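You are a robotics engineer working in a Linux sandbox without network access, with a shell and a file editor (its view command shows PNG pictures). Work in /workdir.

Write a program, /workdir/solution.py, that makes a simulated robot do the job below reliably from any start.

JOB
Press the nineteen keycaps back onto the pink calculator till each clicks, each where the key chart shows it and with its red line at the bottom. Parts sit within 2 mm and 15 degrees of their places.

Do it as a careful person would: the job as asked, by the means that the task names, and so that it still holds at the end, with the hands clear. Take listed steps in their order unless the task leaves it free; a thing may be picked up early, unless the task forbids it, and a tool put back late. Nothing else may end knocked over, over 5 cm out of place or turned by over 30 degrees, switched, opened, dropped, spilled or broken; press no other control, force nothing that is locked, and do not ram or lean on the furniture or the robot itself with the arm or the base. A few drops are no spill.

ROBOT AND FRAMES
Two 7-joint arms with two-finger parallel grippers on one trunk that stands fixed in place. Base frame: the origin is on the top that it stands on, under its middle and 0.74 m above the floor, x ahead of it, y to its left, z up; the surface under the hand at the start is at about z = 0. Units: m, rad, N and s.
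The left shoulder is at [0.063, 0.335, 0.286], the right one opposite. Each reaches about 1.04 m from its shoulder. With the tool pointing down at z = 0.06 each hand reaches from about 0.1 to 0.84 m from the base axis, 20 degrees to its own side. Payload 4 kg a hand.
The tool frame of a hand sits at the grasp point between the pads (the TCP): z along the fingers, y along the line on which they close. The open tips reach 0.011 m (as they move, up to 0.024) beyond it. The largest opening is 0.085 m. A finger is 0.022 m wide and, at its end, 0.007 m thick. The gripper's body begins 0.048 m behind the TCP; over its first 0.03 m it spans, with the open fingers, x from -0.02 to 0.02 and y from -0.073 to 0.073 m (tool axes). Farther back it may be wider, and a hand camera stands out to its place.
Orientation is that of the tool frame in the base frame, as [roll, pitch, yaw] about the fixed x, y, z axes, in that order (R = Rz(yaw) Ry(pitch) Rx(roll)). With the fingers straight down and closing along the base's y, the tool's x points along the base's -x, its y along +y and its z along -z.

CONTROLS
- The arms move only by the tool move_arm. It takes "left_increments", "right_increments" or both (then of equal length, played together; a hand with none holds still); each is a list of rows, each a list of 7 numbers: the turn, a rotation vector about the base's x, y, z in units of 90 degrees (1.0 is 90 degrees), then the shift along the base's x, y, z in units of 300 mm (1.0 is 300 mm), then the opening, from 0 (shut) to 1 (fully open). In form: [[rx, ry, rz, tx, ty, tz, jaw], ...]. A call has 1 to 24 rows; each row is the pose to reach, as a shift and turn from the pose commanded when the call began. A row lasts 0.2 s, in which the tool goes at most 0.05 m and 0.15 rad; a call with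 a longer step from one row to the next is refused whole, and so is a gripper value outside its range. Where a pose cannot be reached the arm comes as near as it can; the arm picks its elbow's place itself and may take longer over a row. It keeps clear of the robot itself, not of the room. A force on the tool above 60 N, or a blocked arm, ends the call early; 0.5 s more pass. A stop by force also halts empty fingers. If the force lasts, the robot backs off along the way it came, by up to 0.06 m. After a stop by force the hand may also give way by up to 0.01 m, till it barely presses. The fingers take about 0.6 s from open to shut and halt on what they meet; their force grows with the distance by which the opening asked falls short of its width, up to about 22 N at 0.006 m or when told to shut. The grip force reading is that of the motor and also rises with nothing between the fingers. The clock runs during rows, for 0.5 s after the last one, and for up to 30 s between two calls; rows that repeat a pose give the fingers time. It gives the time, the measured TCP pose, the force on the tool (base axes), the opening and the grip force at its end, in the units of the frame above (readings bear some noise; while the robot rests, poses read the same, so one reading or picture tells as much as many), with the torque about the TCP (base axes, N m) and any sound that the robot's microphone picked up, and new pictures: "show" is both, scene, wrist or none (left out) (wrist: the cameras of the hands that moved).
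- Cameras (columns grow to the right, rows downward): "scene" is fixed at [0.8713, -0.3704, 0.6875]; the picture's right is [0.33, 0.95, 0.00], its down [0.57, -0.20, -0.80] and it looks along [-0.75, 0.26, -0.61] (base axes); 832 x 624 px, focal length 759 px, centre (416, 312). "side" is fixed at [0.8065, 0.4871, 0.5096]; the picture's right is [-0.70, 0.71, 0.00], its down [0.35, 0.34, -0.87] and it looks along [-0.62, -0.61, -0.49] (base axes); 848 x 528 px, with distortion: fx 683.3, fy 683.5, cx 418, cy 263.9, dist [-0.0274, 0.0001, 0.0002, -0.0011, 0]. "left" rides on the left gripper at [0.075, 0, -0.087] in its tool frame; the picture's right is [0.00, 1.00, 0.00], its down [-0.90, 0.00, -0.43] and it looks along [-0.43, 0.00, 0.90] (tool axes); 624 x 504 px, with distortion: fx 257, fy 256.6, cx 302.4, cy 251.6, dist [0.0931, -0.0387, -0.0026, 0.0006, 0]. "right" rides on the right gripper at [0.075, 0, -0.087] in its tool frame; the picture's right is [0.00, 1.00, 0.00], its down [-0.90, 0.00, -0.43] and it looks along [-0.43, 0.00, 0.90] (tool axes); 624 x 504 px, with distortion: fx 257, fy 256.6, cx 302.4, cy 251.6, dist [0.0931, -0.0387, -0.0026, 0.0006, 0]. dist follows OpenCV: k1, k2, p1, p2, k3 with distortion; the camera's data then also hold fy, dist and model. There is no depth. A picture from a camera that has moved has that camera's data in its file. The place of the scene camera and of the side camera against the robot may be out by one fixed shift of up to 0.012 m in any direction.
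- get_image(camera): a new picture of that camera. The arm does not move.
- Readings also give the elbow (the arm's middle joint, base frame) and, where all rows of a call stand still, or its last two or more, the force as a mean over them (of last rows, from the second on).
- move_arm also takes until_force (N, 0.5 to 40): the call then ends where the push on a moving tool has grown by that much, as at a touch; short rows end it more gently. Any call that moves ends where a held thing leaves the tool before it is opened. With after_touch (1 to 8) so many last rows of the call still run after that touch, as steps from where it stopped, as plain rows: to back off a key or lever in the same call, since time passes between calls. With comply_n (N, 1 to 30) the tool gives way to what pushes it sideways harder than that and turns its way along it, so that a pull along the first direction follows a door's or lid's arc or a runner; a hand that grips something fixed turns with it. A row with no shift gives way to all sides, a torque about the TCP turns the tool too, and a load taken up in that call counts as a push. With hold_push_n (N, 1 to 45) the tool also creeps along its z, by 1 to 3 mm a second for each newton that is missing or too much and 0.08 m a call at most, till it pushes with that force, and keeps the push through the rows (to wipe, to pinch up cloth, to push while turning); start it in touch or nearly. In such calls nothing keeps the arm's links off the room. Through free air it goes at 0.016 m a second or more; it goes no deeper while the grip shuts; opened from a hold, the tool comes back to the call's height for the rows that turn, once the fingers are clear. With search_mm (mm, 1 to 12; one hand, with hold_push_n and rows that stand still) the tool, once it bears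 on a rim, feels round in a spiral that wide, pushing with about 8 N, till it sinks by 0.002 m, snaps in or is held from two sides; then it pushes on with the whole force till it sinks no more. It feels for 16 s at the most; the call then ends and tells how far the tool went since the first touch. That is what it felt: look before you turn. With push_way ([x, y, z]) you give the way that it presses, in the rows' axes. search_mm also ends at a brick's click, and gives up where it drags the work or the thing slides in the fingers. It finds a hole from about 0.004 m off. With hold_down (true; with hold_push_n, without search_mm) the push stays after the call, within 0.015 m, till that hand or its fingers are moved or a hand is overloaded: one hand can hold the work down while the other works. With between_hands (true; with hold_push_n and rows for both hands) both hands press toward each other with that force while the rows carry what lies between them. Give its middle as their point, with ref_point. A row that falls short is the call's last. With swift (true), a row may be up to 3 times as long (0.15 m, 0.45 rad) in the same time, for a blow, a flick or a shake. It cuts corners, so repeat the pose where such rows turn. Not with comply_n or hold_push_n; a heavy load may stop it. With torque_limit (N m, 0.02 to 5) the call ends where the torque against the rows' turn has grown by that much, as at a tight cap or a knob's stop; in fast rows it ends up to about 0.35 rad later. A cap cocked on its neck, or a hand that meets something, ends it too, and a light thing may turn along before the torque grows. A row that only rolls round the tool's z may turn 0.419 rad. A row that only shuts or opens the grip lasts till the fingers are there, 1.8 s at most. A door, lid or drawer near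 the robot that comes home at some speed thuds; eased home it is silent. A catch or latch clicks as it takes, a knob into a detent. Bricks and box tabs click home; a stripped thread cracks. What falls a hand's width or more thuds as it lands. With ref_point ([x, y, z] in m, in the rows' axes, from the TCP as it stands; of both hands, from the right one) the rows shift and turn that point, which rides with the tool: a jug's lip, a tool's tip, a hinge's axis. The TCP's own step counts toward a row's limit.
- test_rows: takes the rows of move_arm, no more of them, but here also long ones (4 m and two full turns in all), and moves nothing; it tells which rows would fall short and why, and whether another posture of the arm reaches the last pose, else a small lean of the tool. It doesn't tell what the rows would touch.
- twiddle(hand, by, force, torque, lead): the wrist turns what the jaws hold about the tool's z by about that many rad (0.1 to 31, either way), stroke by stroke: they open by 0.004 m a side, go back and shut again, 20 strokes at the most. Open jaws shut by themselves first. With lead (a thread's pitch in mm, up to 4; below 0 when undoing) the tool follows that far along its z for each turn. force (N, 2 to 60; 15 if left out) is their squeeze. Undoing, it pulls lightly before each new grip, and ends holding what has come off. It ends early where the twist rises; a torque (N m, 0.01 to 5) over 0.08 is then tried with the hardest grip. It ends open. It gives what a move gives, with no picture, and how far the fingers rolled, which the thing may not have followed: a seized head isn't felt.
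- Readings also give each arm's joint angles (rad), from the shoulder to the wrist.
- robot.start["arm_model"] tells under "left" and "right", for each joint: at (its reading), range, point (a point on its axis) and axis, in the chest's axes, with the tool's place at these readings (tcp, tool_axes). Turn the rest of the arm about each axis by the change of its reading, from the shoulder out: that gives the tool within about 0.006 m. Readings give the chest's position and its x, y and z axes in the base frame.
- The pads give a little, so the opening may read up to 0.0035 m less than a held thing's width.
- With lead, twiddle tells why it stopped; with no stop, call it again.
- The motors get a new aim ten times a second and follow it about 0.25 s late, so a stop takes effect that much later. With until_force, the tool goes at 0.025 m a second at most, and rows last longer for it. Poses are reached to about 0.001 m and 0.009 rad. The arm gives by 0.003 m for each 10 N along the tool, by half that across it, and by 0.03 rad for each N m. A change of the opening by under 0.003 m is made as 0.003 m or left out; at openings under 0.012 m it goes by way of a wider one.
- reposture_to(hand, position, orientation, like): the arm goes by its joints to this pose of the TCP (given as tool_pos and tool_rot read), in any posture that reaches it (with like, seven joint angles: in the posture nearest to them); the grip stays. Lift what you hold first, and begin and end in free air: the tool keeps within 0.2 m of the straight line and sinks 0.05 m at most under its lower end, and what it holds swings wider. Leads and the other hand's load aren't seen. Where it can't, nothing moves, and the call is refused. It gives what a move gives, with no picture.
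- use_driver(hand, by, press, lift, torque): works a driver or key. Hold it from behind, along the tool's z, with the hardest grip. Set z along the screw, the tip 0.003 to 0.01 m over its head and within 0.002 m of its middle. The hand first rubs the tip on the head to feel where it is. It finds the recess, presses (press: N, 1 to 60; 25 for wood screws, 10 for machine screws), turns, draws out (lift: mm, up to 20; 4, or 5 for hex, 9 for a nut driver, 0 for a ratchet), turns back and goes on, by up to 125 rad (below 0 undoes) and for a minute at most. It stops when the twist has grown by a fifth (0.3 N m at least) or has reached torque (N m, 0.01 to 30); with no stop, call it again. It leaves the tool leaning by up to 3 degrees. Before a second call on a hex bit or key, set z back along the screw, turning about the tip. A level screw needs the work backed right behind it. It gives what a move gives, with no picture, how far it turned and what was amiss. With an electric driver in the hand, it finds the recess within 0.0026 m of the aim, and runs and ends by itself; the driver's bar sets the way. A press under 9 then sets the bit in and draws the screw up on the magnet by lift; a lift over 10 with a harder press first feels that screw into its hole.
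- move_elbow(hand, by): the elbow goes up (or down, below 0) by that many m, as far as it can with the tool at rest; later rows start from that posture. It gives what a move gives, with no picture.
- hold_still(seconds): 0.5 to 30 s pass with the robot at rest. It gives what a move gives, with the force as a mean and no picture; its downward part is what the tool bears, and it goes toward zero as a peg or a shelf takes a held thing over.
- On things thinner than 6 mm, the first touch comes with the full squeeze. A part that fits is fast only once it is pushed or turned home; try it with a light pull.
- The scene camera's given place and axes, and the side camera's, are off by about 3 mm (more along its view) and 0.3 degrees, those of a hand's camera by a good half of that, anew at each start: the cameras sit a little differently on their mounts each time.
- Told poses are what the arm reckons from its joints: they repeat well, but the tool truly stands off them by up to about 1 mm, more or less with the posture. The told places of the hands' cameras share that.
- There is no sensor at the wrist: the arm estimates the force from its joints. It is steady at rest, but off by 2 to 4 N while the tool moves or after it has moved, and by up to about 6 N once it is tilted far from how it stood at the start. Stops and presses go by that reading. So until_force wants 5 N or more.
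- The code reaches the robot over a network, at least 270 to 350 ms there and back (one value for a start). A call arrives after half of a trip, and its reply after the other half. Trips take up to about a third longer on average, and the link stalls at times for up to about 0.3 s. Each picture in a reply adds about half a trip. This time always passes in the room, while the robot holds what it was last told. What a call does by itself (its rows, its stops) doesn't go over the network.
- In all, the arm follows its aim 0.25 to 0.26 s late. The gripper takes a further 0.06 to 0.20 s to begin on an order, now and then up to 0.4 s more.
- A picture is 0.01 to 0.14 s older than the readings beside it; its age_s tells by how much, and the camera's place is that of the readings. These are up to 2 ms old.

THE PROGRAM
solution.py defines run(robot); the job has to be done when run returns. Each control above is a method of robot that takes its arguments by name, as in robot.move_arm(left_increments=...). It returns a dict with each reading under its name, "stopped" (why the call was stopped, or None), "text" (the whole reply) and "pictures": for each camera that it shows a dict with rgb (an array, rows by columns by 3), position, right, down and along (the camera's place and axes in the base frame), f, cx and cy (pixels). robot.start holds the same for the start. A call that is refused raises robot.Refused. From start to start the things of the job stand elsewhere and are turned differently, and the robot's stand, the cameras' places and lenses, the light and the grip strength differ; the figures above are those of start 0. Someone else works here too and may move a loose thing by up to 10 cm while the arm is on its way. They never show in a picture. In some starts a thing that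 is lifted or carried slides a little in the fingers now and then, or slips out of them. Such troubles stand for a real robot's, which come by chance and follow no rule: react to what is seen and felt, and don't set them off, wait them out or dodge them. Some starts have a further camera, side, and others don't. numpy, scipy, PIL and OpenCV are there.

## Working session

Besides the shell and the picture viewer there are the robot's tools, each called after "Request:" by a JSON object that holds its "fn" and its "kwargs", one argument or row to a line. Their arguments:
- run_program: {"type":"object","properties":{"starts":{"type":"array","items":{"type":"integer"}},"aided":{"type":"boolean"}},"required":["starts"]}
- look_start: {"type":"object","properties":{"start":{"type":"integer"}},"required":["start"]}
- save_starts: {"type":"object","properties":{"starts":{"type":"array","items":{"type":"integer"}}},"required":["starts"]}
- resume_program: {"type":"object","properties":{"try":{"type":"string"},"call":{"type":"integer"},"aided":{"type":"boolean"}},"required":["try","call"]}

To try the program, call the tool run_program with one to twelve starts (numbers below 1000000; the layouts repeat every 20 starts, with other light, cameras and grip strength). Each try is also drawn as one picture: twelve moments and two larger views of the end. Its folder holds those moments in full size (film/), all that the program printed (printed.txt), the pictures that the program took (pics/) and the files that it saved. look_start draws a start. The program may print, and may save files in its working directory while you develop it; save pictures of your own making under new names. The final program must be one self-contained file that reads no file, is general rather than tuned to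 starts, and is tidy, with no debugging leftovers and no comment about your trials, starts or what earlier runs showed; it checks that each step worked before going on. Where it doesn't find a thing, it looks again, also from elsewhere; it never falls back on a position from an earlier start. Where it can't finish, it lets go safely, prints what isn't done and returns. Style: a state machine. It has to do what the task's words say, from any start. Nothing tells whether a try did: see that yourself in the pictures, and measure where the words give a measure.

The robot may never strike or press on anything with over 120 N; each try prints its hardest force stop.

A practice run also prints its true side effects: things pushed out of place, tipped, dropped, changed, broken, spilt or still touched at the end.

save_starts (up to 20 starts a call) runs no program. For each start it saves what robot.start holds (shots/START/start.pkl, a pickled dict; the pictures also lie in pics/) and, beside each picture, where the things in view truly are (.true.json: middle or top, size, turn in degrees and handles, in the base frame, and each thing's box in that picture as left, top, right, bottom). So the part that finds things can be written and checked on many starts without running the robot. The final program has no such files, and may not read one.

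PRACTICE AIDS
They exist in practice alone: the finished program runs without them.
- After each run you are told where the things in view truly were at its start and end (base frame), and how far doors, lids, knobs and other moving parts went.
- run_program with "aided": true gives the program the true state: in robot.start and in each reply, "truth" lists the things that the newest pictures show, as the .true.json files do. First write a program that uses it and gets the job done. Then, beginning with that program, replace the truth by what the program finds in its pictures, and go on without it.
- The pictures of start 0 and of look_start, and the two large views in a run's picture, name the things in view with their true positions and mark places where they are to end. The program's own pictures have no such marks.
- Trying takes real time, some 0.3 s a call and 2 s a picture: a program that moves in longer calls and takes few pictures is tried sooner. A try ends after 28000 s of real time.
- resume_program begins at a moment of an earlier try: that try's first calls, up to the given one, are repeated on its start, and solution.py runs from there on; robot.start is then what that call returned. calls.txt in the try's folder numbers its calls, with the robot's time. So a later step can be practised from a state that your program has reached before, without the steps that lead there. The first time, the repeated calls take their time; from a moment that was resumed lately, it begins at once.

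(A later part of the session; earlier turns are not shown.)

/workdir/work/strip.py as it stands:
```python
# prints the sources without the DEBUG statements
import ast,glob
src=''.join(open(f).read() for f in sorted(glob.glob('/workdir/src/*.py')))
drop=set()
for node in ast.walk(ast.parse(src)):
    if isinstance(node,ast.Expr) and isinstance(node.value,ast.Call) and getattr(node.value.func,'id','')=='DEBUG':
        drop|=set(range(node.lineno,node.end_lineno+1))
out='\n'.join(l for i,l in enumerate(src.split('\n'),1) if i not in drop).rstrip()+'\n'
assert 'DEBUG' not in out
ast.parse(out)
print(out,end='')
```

```bash
cd /workdir; python3 work/odd.py 029 60 | cut -c1-200
```

```text
== 029_start56 4
 4.1 r reposture right [-0.69 0.26 -0.1 1.4 0.03 1.48 -2.15] [-0.3 -0.1 -0.2] | #0 [ 405.6 -572.4 329.8] tw1.00 op85.3 0 0
 4.1 r reposture left [-0.61 0.27 -0. 1.39 0. 1.49 2.14] [-0.1 0. 0.3] | #0 [ 405.6 -572.4 329.8] tw1.00 op85.3 0 0
 163.2 l miss 0.9 | #33 [258.4 -62.6 26.8] tw4.61 op20.0 key 9 D 15 4
580.7 final n=20 wrong=[] maxoff=0.3 maxturn=4
== 029_start57 23
 3.9 r reposture right [-0.68 0.26 -0.09 1.4 0.02 1.48 -2.15] [-0.5 0.5 -0.1] | #0 [ 405.2 -572. 329.9] tw1.00 op85.2 0 0
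 3.9 r reposture left [-0.6 0.27 0.02 1.39 -0.01 1.48 2.16] [-0.5 -0.3 0.4] | #0 [ 405.2 -572. 329.9] tw1.00 op85.2 0 0
 146.3 l rests [(0.95, 3.5, -2), (0.51, 1.6, -4)] | #34 [99.4 35. 47.9] tw5.14 op25.7 key 17 D 15 4
 146.3 l check_seat>examine | #34 [99.4 35. 47.9] tw5.14 op25.7 key 17 D 15 4
 166.5 l strays 3 [([100.0, 37.0, 28.0], [0.33, -0.21, 0.92], 1.32)] | #37 [112. -34.9 74.7] tw5.10 op29.6 key 17 D 15 4
 166.5 l examine>choose | #37 [112. -34.9 74.7] tw5.10 op29.6 key 17 D 15 4
 166.5 l choose>rescue | #37 [112. -34.9 74.7] tw5.10 op29.6 key None R 15 4
 178.1 l rescue>set_down | #38 [107.2 35. 66.7] tw4.29 ln-0.25 op20.1 key None R 15 4
 402.7 r held 19 0.98 [-0.9 0.1] -6.1 | #81 [ 93.4 -16.2 47.8] tw1.73 op19.6 key 19 D 8 11
 471.7 l miss 1.1 | #92 [123.3 -16.8 30.8] tw5.57 op19.6 key 14 S 6 13
 474.8 l miss 1.4 | #93 [123.4 -16.6 31. ] tw5.57 op19.6 key 14 S 6 13
 492.2 l approach>choose | #96 [220. 409.2 48.2] tw5.31 ln0.50 op29.9 key 7 R 6 14
 501.7 l pick>set_down | #97 [214.3 403.2 48.2] tw4.80 ln0.70 op20.1 key 7 R 5 14
 537.4 r held 7 0.98 [-0.7 0.3] -17.7 | #102 [140.8 36.4 47. ] tw1.80 op20.1 key 7 D 5 14
 537.4 r line_up>carry | #102 [140.8 36.4 47. ] tw1.80 op20.1 key 7 D 5 14
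 563.5 r pick>set_down | #106 [171. 299. 47.1] tw1.48 ln-0.25 op20.1 key 5 R 4 15
 565.4 r set_down>dropped | #107 [190.8 200.7 48.8] tw1.55 ln-0.25 op0.0 key 5 R 4 15 stopped in row 4 (right hand): the held thing left the tool; the commanded pose is n
 566.5 r dropped>examine | #107 [191.3 200.6 75. ] tw1.55 ln-0.25 op0.0 key 5 R 4 15
 568.2 r examine>choose | #108 [166.5 207.2 75. ] tw1.50 op29.9 key 5 R 5 15
 665.3 l miss 1.0 | #127 [150.4 9.6 31.5] tw4.92 op20.1 key 8 S 1 18
 668.6 l miss 0.9 | #128 [150.6 9.8 32.1] tw4.92 op20.1 key 8 S 1 18
 694.9 l miss 0.9 | #133 [96.8 10.5 31.2] tw4.65 op20.1 key 18 S 0 19
705.7 final n=20 wrong=[] maxoff=0.4 maxturn=6
== 029_start58 9
 4.4 r reposture right [-0.58 0.27 0.05 1.39 -0.02 1.48 -2.12] [ 0.2 -0.1 0.1] | #0 [ 408.4 -572.4 330.1] tw1.00 op85.0 0 0
 4.4 r reposture left [-0.58 0.27 0.04 1.39 -0.01 1.48 2.16] [0. 0.1 0.2] | #0 [ 408.4 -572.4 330.1] tw1.00 op85.0 0 0
 126.7 l miss 0.9 | #29 [292.3 -35.5 26.1] tw5.60 op19.5 key 4 D 16 3
 298.8 l miss 1.2 | #64 [206.5 -35.6 31.4] tw5.73 op19.5 key 19 S 9 10
 490.2 r shut 0.0 | #101 [ 366.1 -135.6 10.1] tw4.66 op0.0 key 16 S 3 17 stopped in row 2 (right hand): the held thing left the tool; the commanded pose is now the measur
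 493.0 r pick>choose | #101 [ 366.2 -135.3 48.4] tw4.66 op30.0 key 16 S 2 17
 493.0 r choose>examine | #101 [ 366.2 -135.3 48.4] tw4.66 op30.0 key 16 S 2 17
 494.8 r examine>choose | #102 [ 378.3 -156.8 75.2] tw4.72 op30.0 key 16 S 3 17
579.8 final n=20 wrong=[] maxoff=0.3 maxturn=4
== 029_start59 21
 4.1 r reposture right [-0.58 0.27 0.04 1.39 -0.01 1.48 -2.12] [-0.3 -0.5 -0.3] | #0 [ 407.6 -572.9 329.7] tw1.00 op85.1 0 0
 4.1 r reposture left [-0.59 0.26 0.04 1.4 -0.01 1.48 2.16] [-0.5 0.5 -0.3] | #0 [ 407.6 -572.9 329.7] tw1.00 op85.1 0 0
 148.5 l held 4 0.98 [ 0.4 -0.6] -27.1 | #32 [227.8 -28.1 48. ] tw4.90 op20.1 key 4 D 14 4
 148.5 l line_up>carry | #32 [227.8 -28.1 48. ] tw4.90 op20.1 key 4 D 14 4
 148.5 l fit True True -0.2 | #32 [227.8 -28.1 48. ] tw4.90 op20.1 key 4 D 14 4
 148.5 l carry>set_down | #32 [227.8 -28.1 48. ] tw4.90 op20.1 key 4 D 14 4
 228.8 l rests [(0.94, 4.6, -8), (0.94, 4.6, -8)] | #49 [220.9 57.1 47.9] tw3.30 op26.4 key 1 D 12 6
 228.8 l check_seat>examine | #49 [220.9 57.1 47.9] tw3.30 op26.4 key 1 D 12 6
 243.1 l strays 3 [([221.0, 55.0, 28.0], [-0.09, -0.31, 0.95], 1.2)] | #52 [239.7 75.3 74.8] tw1.76 op30.4 key 1 D 13 6
 243.1 l examine>choose | #52 [239.7 75.3 74.8] tw1.76 op30.4 key 1 D 13 6
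 243.1 l choose>rescue | #52 [239.7 75.3 74.8] tw1.76 op30.4 key None R 13 6
 254.6 l rescue>set_down | #53 [221.2 54.1 66.3] tw2.32 op20.1 key None R 13 6
 422.7 r shut 0.0 | #85 [187.6 247.7 3.7] tw3.36 op0.0 key 13 D 9 11
 425.6 r pick>choose | #85 [187.2 248. 48.6] tw3.36 op30.0 key 13 D 8 11
 425.6 r choose>examine | #85 [187.2 248. 48.6] tw3.36 op30.0 key 13 D 8 11
 427.3 r examine>choose | #86 [187.2 222.7 75.2] tw3.37 op30.0 key 13 D 9 11
 444.9 r miss 0.9 | #90 [201. 24.1 26.1] tw5.53 op19.5 key 7 D 8 11
 525.1 r miss 0.9 | #106 [178.8 -9.1 31.6] tw2.02 op20.1 key 13 S 5 14
 543.7 r pick>set_down | #108 [168.1 285.7 47.9] tw1.44 ln-0.25 op20.1 key 5 R 4 15
 680.4 l pick>set_down | #131 [ 335. -174.1 48.4] tw5.75 ln-0.25 op20.1 key 16 R 0 19
722.9 final n=20 wrong=[] maxoff=0.4 maxturn=2
== 029_start60 7
 3.6 r reposture right [-0.58 0.26 0.04 1.39 -0.01 1.48 -2.12] [ 0.2 -0.2 0.2] | #0 [ 409.1 -572. 330.2] tw1.00 op85.1 0 0
 3.6 r reposture left [-0.6 0.27 0. 1.38 0. 1.49 2.14] [-0.2 0.1 -0.1] | #0 [ 409.1 -572. 330.2] tw1.00 op85.1 0 0
 413.8 l mount 3 None | #82 [180.2 -25.9 80.6] tw4.40 op30.4 key 12 S 6 14
 464.8 l pick>set_down | #91 [ 346.3 -233.1 47.2] tw2.58 ln0.26 op20.0 key 14 R 4 15
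 570.6 l miss 1.3 | #112 [195.8 2.6 31.9] tw1.90 op20.0 key 16 S 1 18
611.4 final n=19 wrong=[] maxoff=0.3 maxturn=4
616.1 final n=19 wrong=[] maxoff=0.2 maxturn=4
== 029_start61 17
 7.4 r reposture right [-0.65 0.26 -0.08 1.4 0.02 1.48 2.03] [-0.2 0.5 -0.1] | #0 [ 411.8 -564.8 329.9] tw5.20 op85.2 0 0
 7.4 r reposture left [-0.61 0.26 0. 1.4 -0. 1.48 2.15] [-0.6 0.5 -0.3] | #0 [ 411.8 -564.8 329.9] tw5.20 op85.2 0 0
 140.6 l line_up>set_down | #27 [221.9 -26.5 48.4] tw0.93 op19.5 key 9 D 16 3
 173.4 l line_up>set_down | #32 [222.1 -26.7 48. ] tw0.94 op19.5 key 9 D 16 3
 263.1 l miss 0.9 | #48 [193.4 80. 26.3] tw3.97 op19.5 key 10 D 14 5
 315.7 l miss 1.0 | #58 [246.7 -26.6 25.6] tw3.80 op20.1 key 4 D 12 7
 318.9 l rests [(0.98, 1.3, 0), (0.98, 1.3, 0)] | #59 [247.4 -26.5 47.6] tw3.80 op25.5 key 4 D 12 7
 542.5 r approach>choose | #97 [195. 55.8 48.7] tw3.24 op0.0 key 7 D 5 15
 542.5 r approach>choose | #97 [195. 55.8 48.7] tw3.24 op0.0 key 7 D 5 15
 542.5 r approach>choose | #97 [195. 55.8 48.7] tw3.24 op0.0 key 7 S 5 15
 542.5 r approach>choose | #97 [195. 55.8 48.7] tw3.24 op0.0 key 7 S 5 15
 542.5 r approach>choose | #97 [195. 55.8 48.7] tw3.24 op0.0 key 7 S 5 15
 542.5 r approach>choose | #97 [195. 55.8 48.7] tw3.24 op0.0 key 7 S 5 15
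 564.2 r pick>set_down | #98 [202.7 339.4 47.4] tw3.87 ln0.25 op19.5 key 7 R 4 15
 685.8 l miss 1.1 | #119 [167.9 1.4 31.2] tw3.64 op20.1 key 18 S 1 18
725.8 final n=19 wrong=[] maxoff=0.2 maxturn=4
730.6 final n=19 wrong=[] maxoff=0.3 maxturn=4
== 029_start62 11
 5.9 r reposture right [-0.58 0.26 0.04 1.4 -0.01 1.48 -2.13] [ 0.3 0. -0.5] | #0 [ 410.7 -571.1 329.5] tw1.00 op85.2 0 0
 5.9 r reposture left [-0.61 0.26 0. 1.39 -0. 1.48 2.15] [-0.2 0.1 0.4] | #0 [ 410.7 -571.1 329.5] tw1.00 op85.2 0 0
 391.5 r line_up>find_keyboard | #75 [215.2 -5.7 48.1] tw3.38 op19.6 key 3 D 7 12
 397.2 r find_keyboard>carry | #77 [193.5 -29.1 100.1] tw3.54 op19.6 key 3 D 7 12
 450.5 r pick>set_down | #86 [174.3 369.2 48. ] tw1.41 ln-0.50 op20.0 key 7 R 5 14
 502.2 r pick>set_down | #94 [ 293.6 -205.4 48.2] tw1.26 ln0.25 op19.6 key 14 R 4 15
 570.1 l miss inf | #105 [186.8 -2.6 31. ] tw4.57 op20.0 key 8 S 3 16
 571.8 l lower>carry | #105 [186.8 -1.7 48.4] tw4.57 op20.0 key 8 S 3 16
 577.6 l miss 0.9 | #107 [187.1 -2.3 31.5] tw4.57 op20.0 key 8 S 3 16
 631.7 l miss 0.9 | #117 [134. 1.5 30.7] tw3.24 op20.0 key 18 S 1 18
681.7 final n=20 wrong=[] maxoff=0.3 maxturn=3
== 029_start63 8
 15.5 r reposture right [-0.54 0.26 0.06 1.4 -0.01 1.48 -2.13] [-0.1 -0. 0.2] | #0 [ 410.9 -564.4 330.2] tw1.00 op85.1 0 0
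 15.5 r reposture left [-0.61 0.27 0. 1.39 0. 1.48 2.15] [-0.1 0.3 -0.4] | #0 [ 410.9 -564.4 330.2] tw1.00 op85.1 0 0
 435.9 r pick>set_down | #83 [288.8 371.4 47.2] tw3.72 ln0.25 op19.5 key 13 R 5 14
 484.1 r pick>set_down | #91 [198.2 398.2 44.8] tw0.72 ln-0.25 op20.0 key 7 R 4 15
 617.5 l lower>dropped | #117 [169.5 2.1 32.4] tw4.67 op0.0 key 18 S 0 19 stopped in row 2 (left hand): the held thing left the tool; the commanded pose is now the measur
 618.7 l dropped>examine | #117 [168.8 2.4 75.3] tw4.67 op0.0 key 18 S 0 19
 623.0 l examine>check_seat | #119 [169.4 -2.1 47.5] tw4.67 op30.1 key 18 R 0 19
630.1 final n=20 wrong=[] maxoff=0.4 maxturn=2
== 029_start64 8
 4.0 r reposture right [-0.57 0.27 0.04 1.39 -0.01 1.48 -2.12] [-0.2 -0.1 -0.2] | #0 [ 409.5 -571.6 329.8] tw1.00 op85.3 0 0
 4.0 r reposture left [-0.58 0.27 0.04 1.39 -0.01 1.48 2.16] [-0.4 0.6 0.7] | #0 [ 409.5 -571.6 329.8] tw1.00 op85.3 0 0
 89.0 l approach>choose | #20 [233.7 -83. 47.9] tw5.37 op30.0 17 2
 425.3 r approach>choose | #83 [199.7 82. 48.2] tw4.87 op0.0 key 7 D 6 14
 425.3 r approach>choose | #83 [199.7 82. 48.2] tw4.87 op0.0 key 7 S 6 14
 438.5 r pick>set_down | #84 [ 323.5 -182.3 48.2] tw4.69 ln-0.25 op19.7 key 14 R 5 14
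 486.8 r pick>set_down | #92 [183.9 356. 48.1] tw1.47 ln-0.25 op20.0 key 7 R 4 15
632.1 final n=20 wrong=[] maxoff=0.5 maxturn=3
== 029_start65 12
 3.9 r reposture right [-0.68 0.27 -0.1 1.4 0.03 1.48 -2.15] [-0.2 0.3 0. ] | #0 [ 405.4 -572.2 330. ] tw1.00 op85.2 0 0
 3.9 r reposture left [-0.61 0.27 0. 1.39 -0. 1.49 2.15] [-0. 0.4 0.3] | #0 [ 405.4 -572.2 330. ] tw1.00 op85.2 0 0
 236.4 r fit False True 13.6 | #48 [212.8 169.8 48.5] tw5.53 op20.0 key 13 D 13 6
 396.3 l press 0.005 False | #79 [ 210. -189.2 31.5] tw3.87 op0.0 key 19 D 8 11
 397.5 l press 0.008 True | #79 [ 210. -188.8 30.7] tw3.87 op0.0 key 19 D 8 11 snap
 486.5 l pick>set_down | #95 [ 321.4 -395.6 47.4] tw3.84 ln0.50 op20.0 key 14 R 4 15
 541.7 l miss 0.9 | #106 [ 265.8 -108.2 32.1] tw1.97 op20.0 key 6 S 3 16
 618.9 r pick>set_down | #118 [ 347.6 -350.6 48.2] tw1.62 ln0.70 op20.0 key 18 R 0 19
 662.4 l press 0.005 False | #125 [ 210.4 -161.6 31.6] tw3.45 op0.0 key 18 S 0 19
 663.6 l press 0.008 True | #125 [ 210.5 -161.5 30.4] tw3.45 op0.0 key 18 S 0 19 snap
666.5 final n=19 wrong=[] maxoff=0.3 maxturn=3
671.2 final n=19 wrong=[] maxoff=0.3 maxturn=3
== 029_start66 8
 3.2 r reposture right [-0.68 0.26 -0.09 1.4 0.03 1.48 -2.15] [0.1 0.3 0. ] | #0 [ 404.5 -571.9 330. ] tw1.00 op85.2 0 0
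 3.2 r reposture left [-0.6 0.27 0.01 1.39 -0.01 1.48 2.16] [-0.9 0.3 0.4] | #0 [ 404.5 -571.9 330. ] tw1.00 op85.2 0 0
 169.2 r held 19 0.98 [ 1.4 -0.2] -23.0 | #37 [218.5 -74.1 47.6] tw4.54 op19.9 key 19 D 14 5
 169.2 r line_up>set_down | #37 [218.5 -74.1 47.6] tw4.54 op19.9 key 19 D 14 5
 475.7 r pick>set_down | #93 [ 373.6 -235.4 48.3] tw4.94 ln-0.25 op19.9 key 14 R 4 15
 550.2 r miss 1.1 | #109 [272.1 2.2 31.7] tw2.99 op19.9 key 6 S 2 17
 553.5 r miss 0.9 | #110 [272.3 2.6 31.2] tw2.99 op19.9 key 6 S 2 17
621.0 final n=20 wrong=[] maxoff=0.3 maxturn=2
== 029_start67 7
 2.5 r reposture right [-0.59 0.26 0.03 1.4 -0.01 1.48 -2.12] [ 0.2 0.2 -0.4] | #0 [ 406.9 -572.2 329.6] tw1.00 op85.2 0 0
 2.5 r reposture left [-0.59 0.27 0.04 1.39 -0.01 1.48 2.16] [-0.5 -0.1 0. ] | #0 [ 406.9 -572.2 329.6] tw1.00 op85.2 0 0
 74.2 l miss 0.9 | #18 [230. -36.2 25.8] tw5.60 op19.6 key 4 D 18 1
 96.2 l line_up>set_down | #22 [199.8 -36. 48. ] tw4.64 op20.1 key 9 D 17 2
 440.1 r pick>set_down | #88 [263.8 349.5 46.3] tw1.05 ln-0.25 op19.6 key 7 R 5 14
 490.7 r pick>set_down | #96 [ 314. -200.8 47.9] tw4.47 ln-0.50 op20.1 key 14 R 4 15
640.3 final n=20 wrong=[] maxoff=0.4 maxturn=2
```

```bash
cd /workdir; cp solution.py work/solution_029.py; cp -r src src_v6; python3 work/strip.py > work/final.py; wc work/final.py; sed -n 1,400p work/final.py
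```

```text
 1802 10854 91040 work/final.py
"""Puts the nineteen keycaps back on the pink calculator, as the key chart shows them.

The hand cameras read the key chart, find the caps and the keyboard and map what stands in the
way. A state machine then takes one cap at a time: look, grip by the top edge, carry, line up
over the stem, let go just above the neighbouring caps, press home with shut fingers, check.
"""
from collections import Counter
from dataclasses import dataclass, replace
from itertools import islice, product

import cv2
import numpy as np
from scipy.optimize import least_squares, linear_sum_assignment
from scipy.spatial import cKDTree
from scipy.spatial.transform import Rotation

# The keys (m).
ROWS, COLS = 4, 5
KEYS = ROWS * COLS
CAP_RADIUS, CAP_HEIGHT = 0.010, 0.011
RIM_RADIUS = 0.0095            # the gold rim of a cap's face
LINE_DROP = 0.0054             # the red line below the middle of the face
KEY_PITCH = 0.027
DECK_Z = 0.014                 # the calculator's top between its keys
HOUSING_Z = 0.020              # the top of a key's housing
STEM_Z = 0.023                 # the middle of a stem
RESTING_Z = 0.0321             # the face of a cap that rests on its stem
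SEATED_Z = 0.031               # the face of a cap that is home

# The calculator's body, from the middle of its keys (m).
BOARD_FRONT, BOARD_BACK, BOARD_SIDE = -0.059, 0.102, 0.075
DISPLAY_FRONT, DISPLAY_Z = 0.058, 0.036

# The chart (m).
CHART_PITCH = 0.030
CHART_HALF_WIDTH = 0.080
CHART_SCALE = 1.57             # its print against that of the caps

UP = np.array([0.0, 0.0, 1.0])


def wrap(angle):
    return (angle + np.pi) % (2 * np.pi) - np.pi


def unit(vectors):
    return vectors / (np.linalg.norm(vectors, axis=-1, keepdims=True) + 1e-12)


def heading(angle):
    return np.array([np.cos(angle), np.sin(angle), 0.0])


def spin(angle):
    c, s = np.cos(angle), np.sin(angle)
    return np.array([[c, -s, 0.0], [s, c, 0.0], [0.0, 0.0, 1.0]])


def at_height(point, z):
    return np.array([point[0], point[1], z])


def ring(middle, radius, count=12):
    return [middle + radius * heading(angle) for angle in np.linspace(0, 2 * np.pi, count, endpoint=False)]


def gap(a, b):
    """Distance between two places as seen from above."""
    return float(np.hypot(a[0] - b[0], a[1] - b[1]))


# ---------------------------------------------------------------------------------------------
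# Pictures
# ---------------------------------------------------------------------------------------------

class View:
    """One picture of a hand camera; mount corrects the camera's told place and axes."""

    def __init__(self, picture, mount=np.zeros(6)):
        self.picture = picture
        self.rgb = np.asarray(picture["rgb"], np.float32)
        self.focal = np.array([picture["f"], picture.get("fy", picture["f"])], float)
        self.centre = np.array([picture["cx"], picture["cy"]], float)
        self.dist = np.array(picture.get("dist", np.zeros(5)), float)
        self.finger_row = self.centre[1] + 0.12 * self.focal[1]
        self.remount(mount)

    def remount(self, mount):
        axes = np.array([self.picture[k] for k in ("right", "down", "along")], float)
        self.position = np.array(self.picture["position"], float) + mount[:3] @ axes
        self.axes = Rotation.from_rotvec(mount[3:]).as_matrix() @ axes

    def pixels(self, points):
        local = (np.asarray(points) - self.position) @ self.axes.T
        depth = np.maximum(local[..., 2], 1e-3)
        x, y = local[..., 0] / depth, local[..., 1] / depth
        k1, k2, p1, p2, k3 = self.dist
        r2 = np.minimum(x * x + y * y, 2.6)
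        radial = 1 + r2 * (k1 + r2 * (k2 + r2 * k3))
        u = x * radial + 2 * p1 * x * y + p2 * (r2 + 2 * x * x)
        v = y * radial + 2 * p2 * x * y + p1 * (r2 + 2 * y * y)
        return np.stack([u, v], -1) * self.focal + self.centre

    def rays(self, pixels):
        flat = (np.asarray(pixels, float).reshape(-1, 1, 2) - self.centre) / self.focal
        flat = cv2.undistortPointsIter(flat, np.eye(3), self.dist, None, None, (3, 20, 1e-8))
        return np.c_[flat.reshape(-1, 2), np.ones(len(flat))] @ self.axes

    def on_level(self, pixels, z):
        rays = self.rays(pixels)
        return self.position + rays * ((z - self.position[2]) / np.minimum(rays[:, 2:], -0.05))

    def colours(self, points):
        """The colours at a two-dimensional array of points."""
        uv = self.pixels(points).astype(np.float32)
        return cv2.remap(self.rgb, uv[..., 0], uv[..., 1], cv2.INTER_CUBIC,
                         borderMode=cv2.BORDER_REPLICATE).clip(0, 255)

    def shows(self, points, border=0.0):
        """Whether the points lie in the picture, clear of fingers that are at most half open."""
        uv = self.pixels(points)
        aside, below = np.moveaxis((uv - self.centre) / self.focal, -1, 0)
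        fingers = np.interp(np.abs(aside) - border / self.focal[0], [0.29, 0.44, 1.2], [0.05, 0.28, 0.7])
        return ((uv[..., 0] > border) & (uv[..., 0] < self.rgb.shape[1] - 1 - border)
                & (uv[..., 1] > border) & (below < fingers - border / self.focal[1]))

    def detail(self, point):
        """Pixels a metre on a level surface at the point, along its most shortened direction."""
        uv = self.pixels(point + np.array([[0, 0, 0], [1e-3, 0, 0], [0, 1e-3, 0]]))
        return float(np.linalg.svd((uv[1:] - uv[0]) / 1e-3, compute_uv=False)[1])

    def level_grid(self, z, step, reach=0.33):
        """A grid of points on a level plane, covering the near part of the picture."""
        height, width = self.rgb.shape[:2]
        outline = self.on_level([(u, v) for u in (0, width / 2, width) for v in (0, 0.8 * height)], z)
        low = np.maximum(outline.min(0), self.position - reach)
        high = np.minimum(outline.max(0), self.position + reach)
        x, y = np.meshgrid(np.arange(low[0], high[0], step), np.arange(low[1], high[1], step), indexing="ij")
        return np.stack([x, y, np.full_like(x, z)], -1)


def tints(rgb):
    """Redness and yellowness; a colour cast only shifts them."""
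    log = np.log(rgb + 15.0)
    return log[..., 0] - log[..., 1], log[..., 1] - log[..., 2]


def disc(size):
    return cv2.getStructuringElement(cv2.MORPH_ELLIPSE, (size, size))


def peaks(score, size, floor):
    """Indices of the local maxima above a floor, strongest first."""
    found = np.argwhere((score >= cv2.dilate(score, np.ones((size, size), np.uint8))) & (score > floor))
    return found[np.argsort(-score[found[:, 0], found[:, 1]])]


def ring_kernel(step, ring, beside):
    """A filter that gives the mean over one band of radii less the mean over others."""
    n = int(max(high for _, high in [ring, *beside]) / step) + 1
    r = np.hypot(*np.mgrid[-n:n + 1, -n:n + 1]) * step

    def band(low, high):
        weight = np.clip((r - low) / step + 0.5, 0, 1) * np.clip((high - r) / step + 0.5, 0, 1)
        return weight / weight.sum()
    return (band(*ring) - sum(band(*b) for b in beside) / len(beside)).astype(np.float32)


# ---------------------------------------------------------------------------------------------
# The faces of the caps, and the chart that shows them
# ---------------------------------------------------------------------------------------------

FACE_STEP = 0.0003
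FACE_UP, FACE_LEFT = np.mgrid[30:-31:-1, 30:-31:-1] * FACE_STEP
FACE_DISC = np.hypot(FACE_UP, FACE_LEFT) < 0.0075


def face_points(middle, up, left):
    return middle + FACE_UP[..., None] * up + FACE_LEFT[..., None] * left


def face_ink(rgb, blur):
    """The dark print and the red print of a face, against the ground colour round them."""
    rgb = cv2.GaussianBlur(rgb, (0, 0), blur / FACE_STEP)
    inside = rgb * (np.hypot(FACE_UP, FACE_LEFT) < 0.0078)[..., None]
    ground = cv2.morphologyEx(np.pad(inside, ((8, 8), (8, 8), (0, 0))), cv2.MORPH_CLOSE, disc(17))[8:-8, 8:-8]
    share = rgb / (ground + 1.0)
    return np.stack([1 - share[..., 0], share[..., 0] - share[..., 1]], -1) * [1.0, 1.3]


def zero_mean(ink):
    inside = ink[FACE_DISC]
    return (inside - inside.mean(0)).ravel()


@dataclass
class Cap:
    """A cap seen face up: the middle of its face, the way its print reads, and which key it is."""
    place: np.ndarray
    yaw: float
    fits: np.ndarray            # likeness to each key of the chart, up to 1
    detail: float
    normal = UP

    @property
    def middle(self):
        return self.place - CAP_HEIGHT / 2 * UP

    @property
    def key(self):
        return int(self.fits.argmax())

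    @property
    def fit(self):
        return float(self.fits.max())

    @property
    def sure(self):
        return self.detail > 950 and self.fit > 0.9 and self.fit - np.sort(self.fits)[-2] > 0.02

    def could_be(self, key):
        return self.fits[key] > max(0.8, self.fit - 0.025)


class Chart:
    """The key chart: where it stands, and the face that belongs at each place of the keyboard."""

    def __init__(self, view, origin, axes, cells):
        self.origin, self.axes = origin, axes       # axes: up the sheet, to its left, out of it
        self.whole = len(cells) == KEYS
        self.detail = view.detail(origin)
        self.banks = {}
        self.faces = []
        if self.whole:
            up, left = axes[0] * CHART_SCALE, axes[1] * CHART_SCALE
            self.faces = [view.colours(face_points(line + LINE_DROP * up, up, left)) for line in cells]

    def bank(self, detail):
        """For each key, its face at this sharpness and how it changes with a shift or a turn."""
        level = int(np.clip(round(4e3 / detail), 1, 6))
        if level not in self.banks:
            bases = []
            for face in self.faces:
                ink = face_ink(face, 0.00025 + 0.00012 * level)
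                d_up, d_left = (-g / FACE_STEP for g in np.gradient(ink, axis=(0, 1)))
                d_turn = d_left * FACE_UP[..., None] - d_up * FACE_LEFT[..., None]
                bases.append(np.stack([zero_mean(a) for a in (ink, -d_up, -d_left, -d_turn)], 1))
            bases = np.array(bases)
            self.banks[level] = bases, np.linalg.pinv(bases)
        return self.banks[level]

    def read(self, view, place, yaw):
        """Fits the faces of the chart to a level cap near this place and turn."""
        place, detail = np.array(place, float), view.detail(place)
        bases, inverses = self.bank(detail)
        for _ in range(7):
            up, left = heading(yaw), heading(yaw + np.pi / 2)
            ink = zero_mean(face_ink(view.colours(face_points(place, up, left)), 0.0003))
            weights = inverses @ ink
            fits = np.linalg.norm(np.einsum("knj,kj->kn", bases, weights), axis=1) / (np.linalg.norm(ink) + 1e-9)
            fits[weights[:, 0] <= 0.1] = 0.0
            gain, *move = weights[fits.argmax()]
            move = np.clip(np.array(move) / max(gain, 0.1), [-8e-4, -8e-4, -0.15], [8e-4, 8e-4, 0.15])
            place, yaw = place + move[0] * up + move[1] * left, wrap(yaw + move[2])
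            if np.hypot(move[0], move[1]) < 3e-5 and abs(move[2]) < 0.005:
                break
        return Cap(place, yaw, fits, detail)


def find_red_lines(view, z):
    """Middles and directions of short red lines, as if they lay on a level plane."""
    step = 0.0007
    grid = view.level_grid(z, step)
    red, yellow = tints(cv2.GaussianBlur(view.colours(grid), (0, 0), 0.8))
    red = cv2.morphologyEx(red - 0.5 * np.maximum(yellow - np.median(yellow), 0), cv2.MORPH_TOPHAT,
                           np.ones((13, 13), np.uint8))
    strong = (red > 0.1) & (red > 0.45 * cv2.dilate(red, np.ones((9, 9), np.uint8)))
    count, labels, stats, _ = cv2.connectedComponentsWithStats(strong.astype(np.uint8))
    lines = []
    for i in range(1, count):
        left, top, width, height, area = stats[i]
        if not 20 < area < 160:
            continue
        box = np.s_[top:top + height, left:left + width]
        points, weights = grid[box][labels[box] == i], red[box][labels[box] == i]
        middle = weights @ points / weights.sum()
        spread, directions = np.linalg.eigh(np.cov(points[:, :2].T))
        if spread[1] > 3 * spread[0] and 0.0018 < np.sqrt(spread[1]) < 0.0045 and view.shows(middle, 6):
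            lines.append((middle, np.append(directions[:, 1], 0.0)))
    return lines


def grow_lattice(points, seed, along):
    """The points that form a lattice of about the chart's pitch with the seed, by (row, column)."""
    cells = {(0, 0): seed}
    for cell, way in (((0, 1), along), ((1, 0), np.cross(along, UP))):
        offsets = points - points[seed]
        misses = np.linalg.norm(offsets - CHART_PITCH * way, axis=1)
        if misses.min() > 0.35 * CHART_PITCH:
            return cells
        cells[cell] = int(misses.argmin())
    while True:
        known = np.array([(*cell, 1) for cell in cells], float)
        found = {}
        for cell in {(r + a, c + b) for r, c in cells for a, b in ((0, 1), (1, 0), (0, -1), (-1, 0))} - set(cells):
            near = 1 / (0.5 + np.linalg.norm(known[:, :2] - cell, axis=1))[:, None] ** 2
            model = np.linalg.lstsq(known * near, points[list(cells.values())] * near, rcond=None)[0]
            misses = np.linalg.norm(points - np.array([*cell, 1]) @ model, axis=1)
            if misses.min() < 0.17 * CHART_PITCH and misses.argmin() not in cells.values():
                found[cell] = int(misses.argmin())
        if not found:
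            return cells
        cells.update(found)


def find_chart(view):
    """The chart from the lattice of its red lines; it may be seen only in part."""
    lines = find_red_lines(view, 0.025)
    points = np.array([middle for middle, _ in lines])
    cells = max((grow_lattice(points, i, along) for i, (_, along) in enumerate(lines)), key=len, default={})
    index = np.array(list(cells), float).reshape(-1, 2)
    if len(cells) < 8 or np.ptp(index, axis=0).min() < 1:
        return None
    index -= (index.max(0) + index.min(0)) / 2
    sheet = np.c_[-index * CHART_PITCH, np.zeros(len(index))]
    seen = view.pixels(points[list(cells.values())])
    start = np.linalg.lstsq(np.c_[sheet[:, :2], np.ones(len(sheet))], points[list(cells.values())], rcond=None)[0]
    level = spin(np.arctan2(start[0, 1], start[0, 0]))

    def pose(x):
        return x[:3], (Rotation.from_rotvec(x[3:]).as_matrix() @ level).T

    def misses(x):
        origin, axes = pose(x)
        return (view.pixels(origin + sheet @ axes) - seen).ravel()

    fit = min((least_squares(misses, [*start[2], *(tilt * level[:, 1])], x_scale=[0.01] * 3 + [0.2] * 3)
               for tilt in (-0.35, 0.35)), key=lambda result: result.cost)
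    origin, axes = pose(fit.x)
    if np.sqrt(np.mean(fit.fun ** 2)) > 1.0 or not -0.02 < origin[2] < 0.1:
        return None
    lines = origin + sheet @ axes
    offsets = np.array([a * axes[0] + b * axes[1] for a in np.arange(4, 13) * 1e-3 for b in np.arange(-4, 5) * 1e-3])
    if view.colours(lines[:, None] + offsets).mean() > view.colours(lines[:, None] - offsets).mean():
        axes, index = axes * [[-1], [-1], [1]], -index          # the print stands above its red line
    lines = lines[np.lexsort((index[:, 1], index[:, 0]))]
    tops = lines + 2 * LINE_DROP * CHART_SCALE * axes[0]
    whole = tuple(np.ptp(index, axis=0)) == (ROWS - 1, COLS - 1) and view.shows(tops, 6).all()
    return Chart(view, origin, axes, lines if whole else [])


def line_direction(view, place):
    """The turn of a face as its red line tells it, and how plainly the line stands out."""
    angles = np.linspace(-np.pi, np.pi, 72, endpoint=False)
    up = np.stack([np.cos(angles), np.sin(angles), 0 * angles], -1)[:, None]
    across = np.linspace(-0.0025, 0.0025, 5)[None, :, None] * np.cross(UP, up)
    red = np.max([tints(view.colours(place - drop * up + across))[0].mean(1)
                  for drop in LINE_DROP + np.array([-8e-4, 0, 8e-4])], axis=0)
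    return angles[red.argmax()], float(red.max() - np.median(red))


def rim_height(view, place):
    """The height of a face, from how large its rim looks."""
    radii = np.arange(0.0075, 0.0135, 0.0001)
    circle = np.array([heading(angle) for angle in np.linspace(0, 2 * np.pi, 48, endpoint=False)])
    gold = np.median(tints(view.colours(place + radii[:, None, None] * circle))[1], axis=1)
    weight = np.clip(gold - (gold[0] + gold.max()) / 2, 1e-9, None)
    return view.position[2] - (view.position[2] - place[2]) * RIM_RADIUS * weight.sum() / (weight @ radii)


def find_caps(view, chart, z, near=None, reach=0.33):
    """The caps that lie face up with their faces at about this height."""
    step = 0.0007
    if near is None:
        grid = view.level_grid(z, step, reach)
    else:
        span = np.arange(-reach - 0.016, reach + 0.016, step)
        grid = at_height(near, z) + np.stack(np.meshgrid(span, span, [0.0], indexing="ij"), -1)[:, :, 0]
    red, yellow = tints(view.colours(grid))
    rim = ring_kernel(step, (RIM_RADIUS - 7e-4, RIM_RADIUS + 7e-4), [(0.0065, 0.008), (0.0115, 0.013)])
    score = cv2.filter2D(yellow, -1, rim)
    caps = []
    for i, j in peaks(score, 17, 0.03)[:60]:
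        place = grid[i, j]
        uv = view.pixels(place)
        if uv.min() < 8 or uv[0] > view.rgb.shape[1] - 8 or view.detail(place) < 550:
            continue
        yaw, plain = line_direction(view, place)
        if plain > 0.06:
            cap = chart.read(view, place, yaw)
            if cap.fit > 0.8 and gap(cap.place, place) < 0.003 and all(gap(cap.place, c.place) > 0.012 for c in caps):
                caps.append(cap)
    return caps


# ---------------------------------------------------------------------------------------------
# The keyboard
# ---------------------------------------------------------------------------------------------

KEY_OFFSETS = KEY_PITCH * np.array([((ROWS - 1) / 2 - row, (COLS - 1) / 2 - col, 0.0)
```

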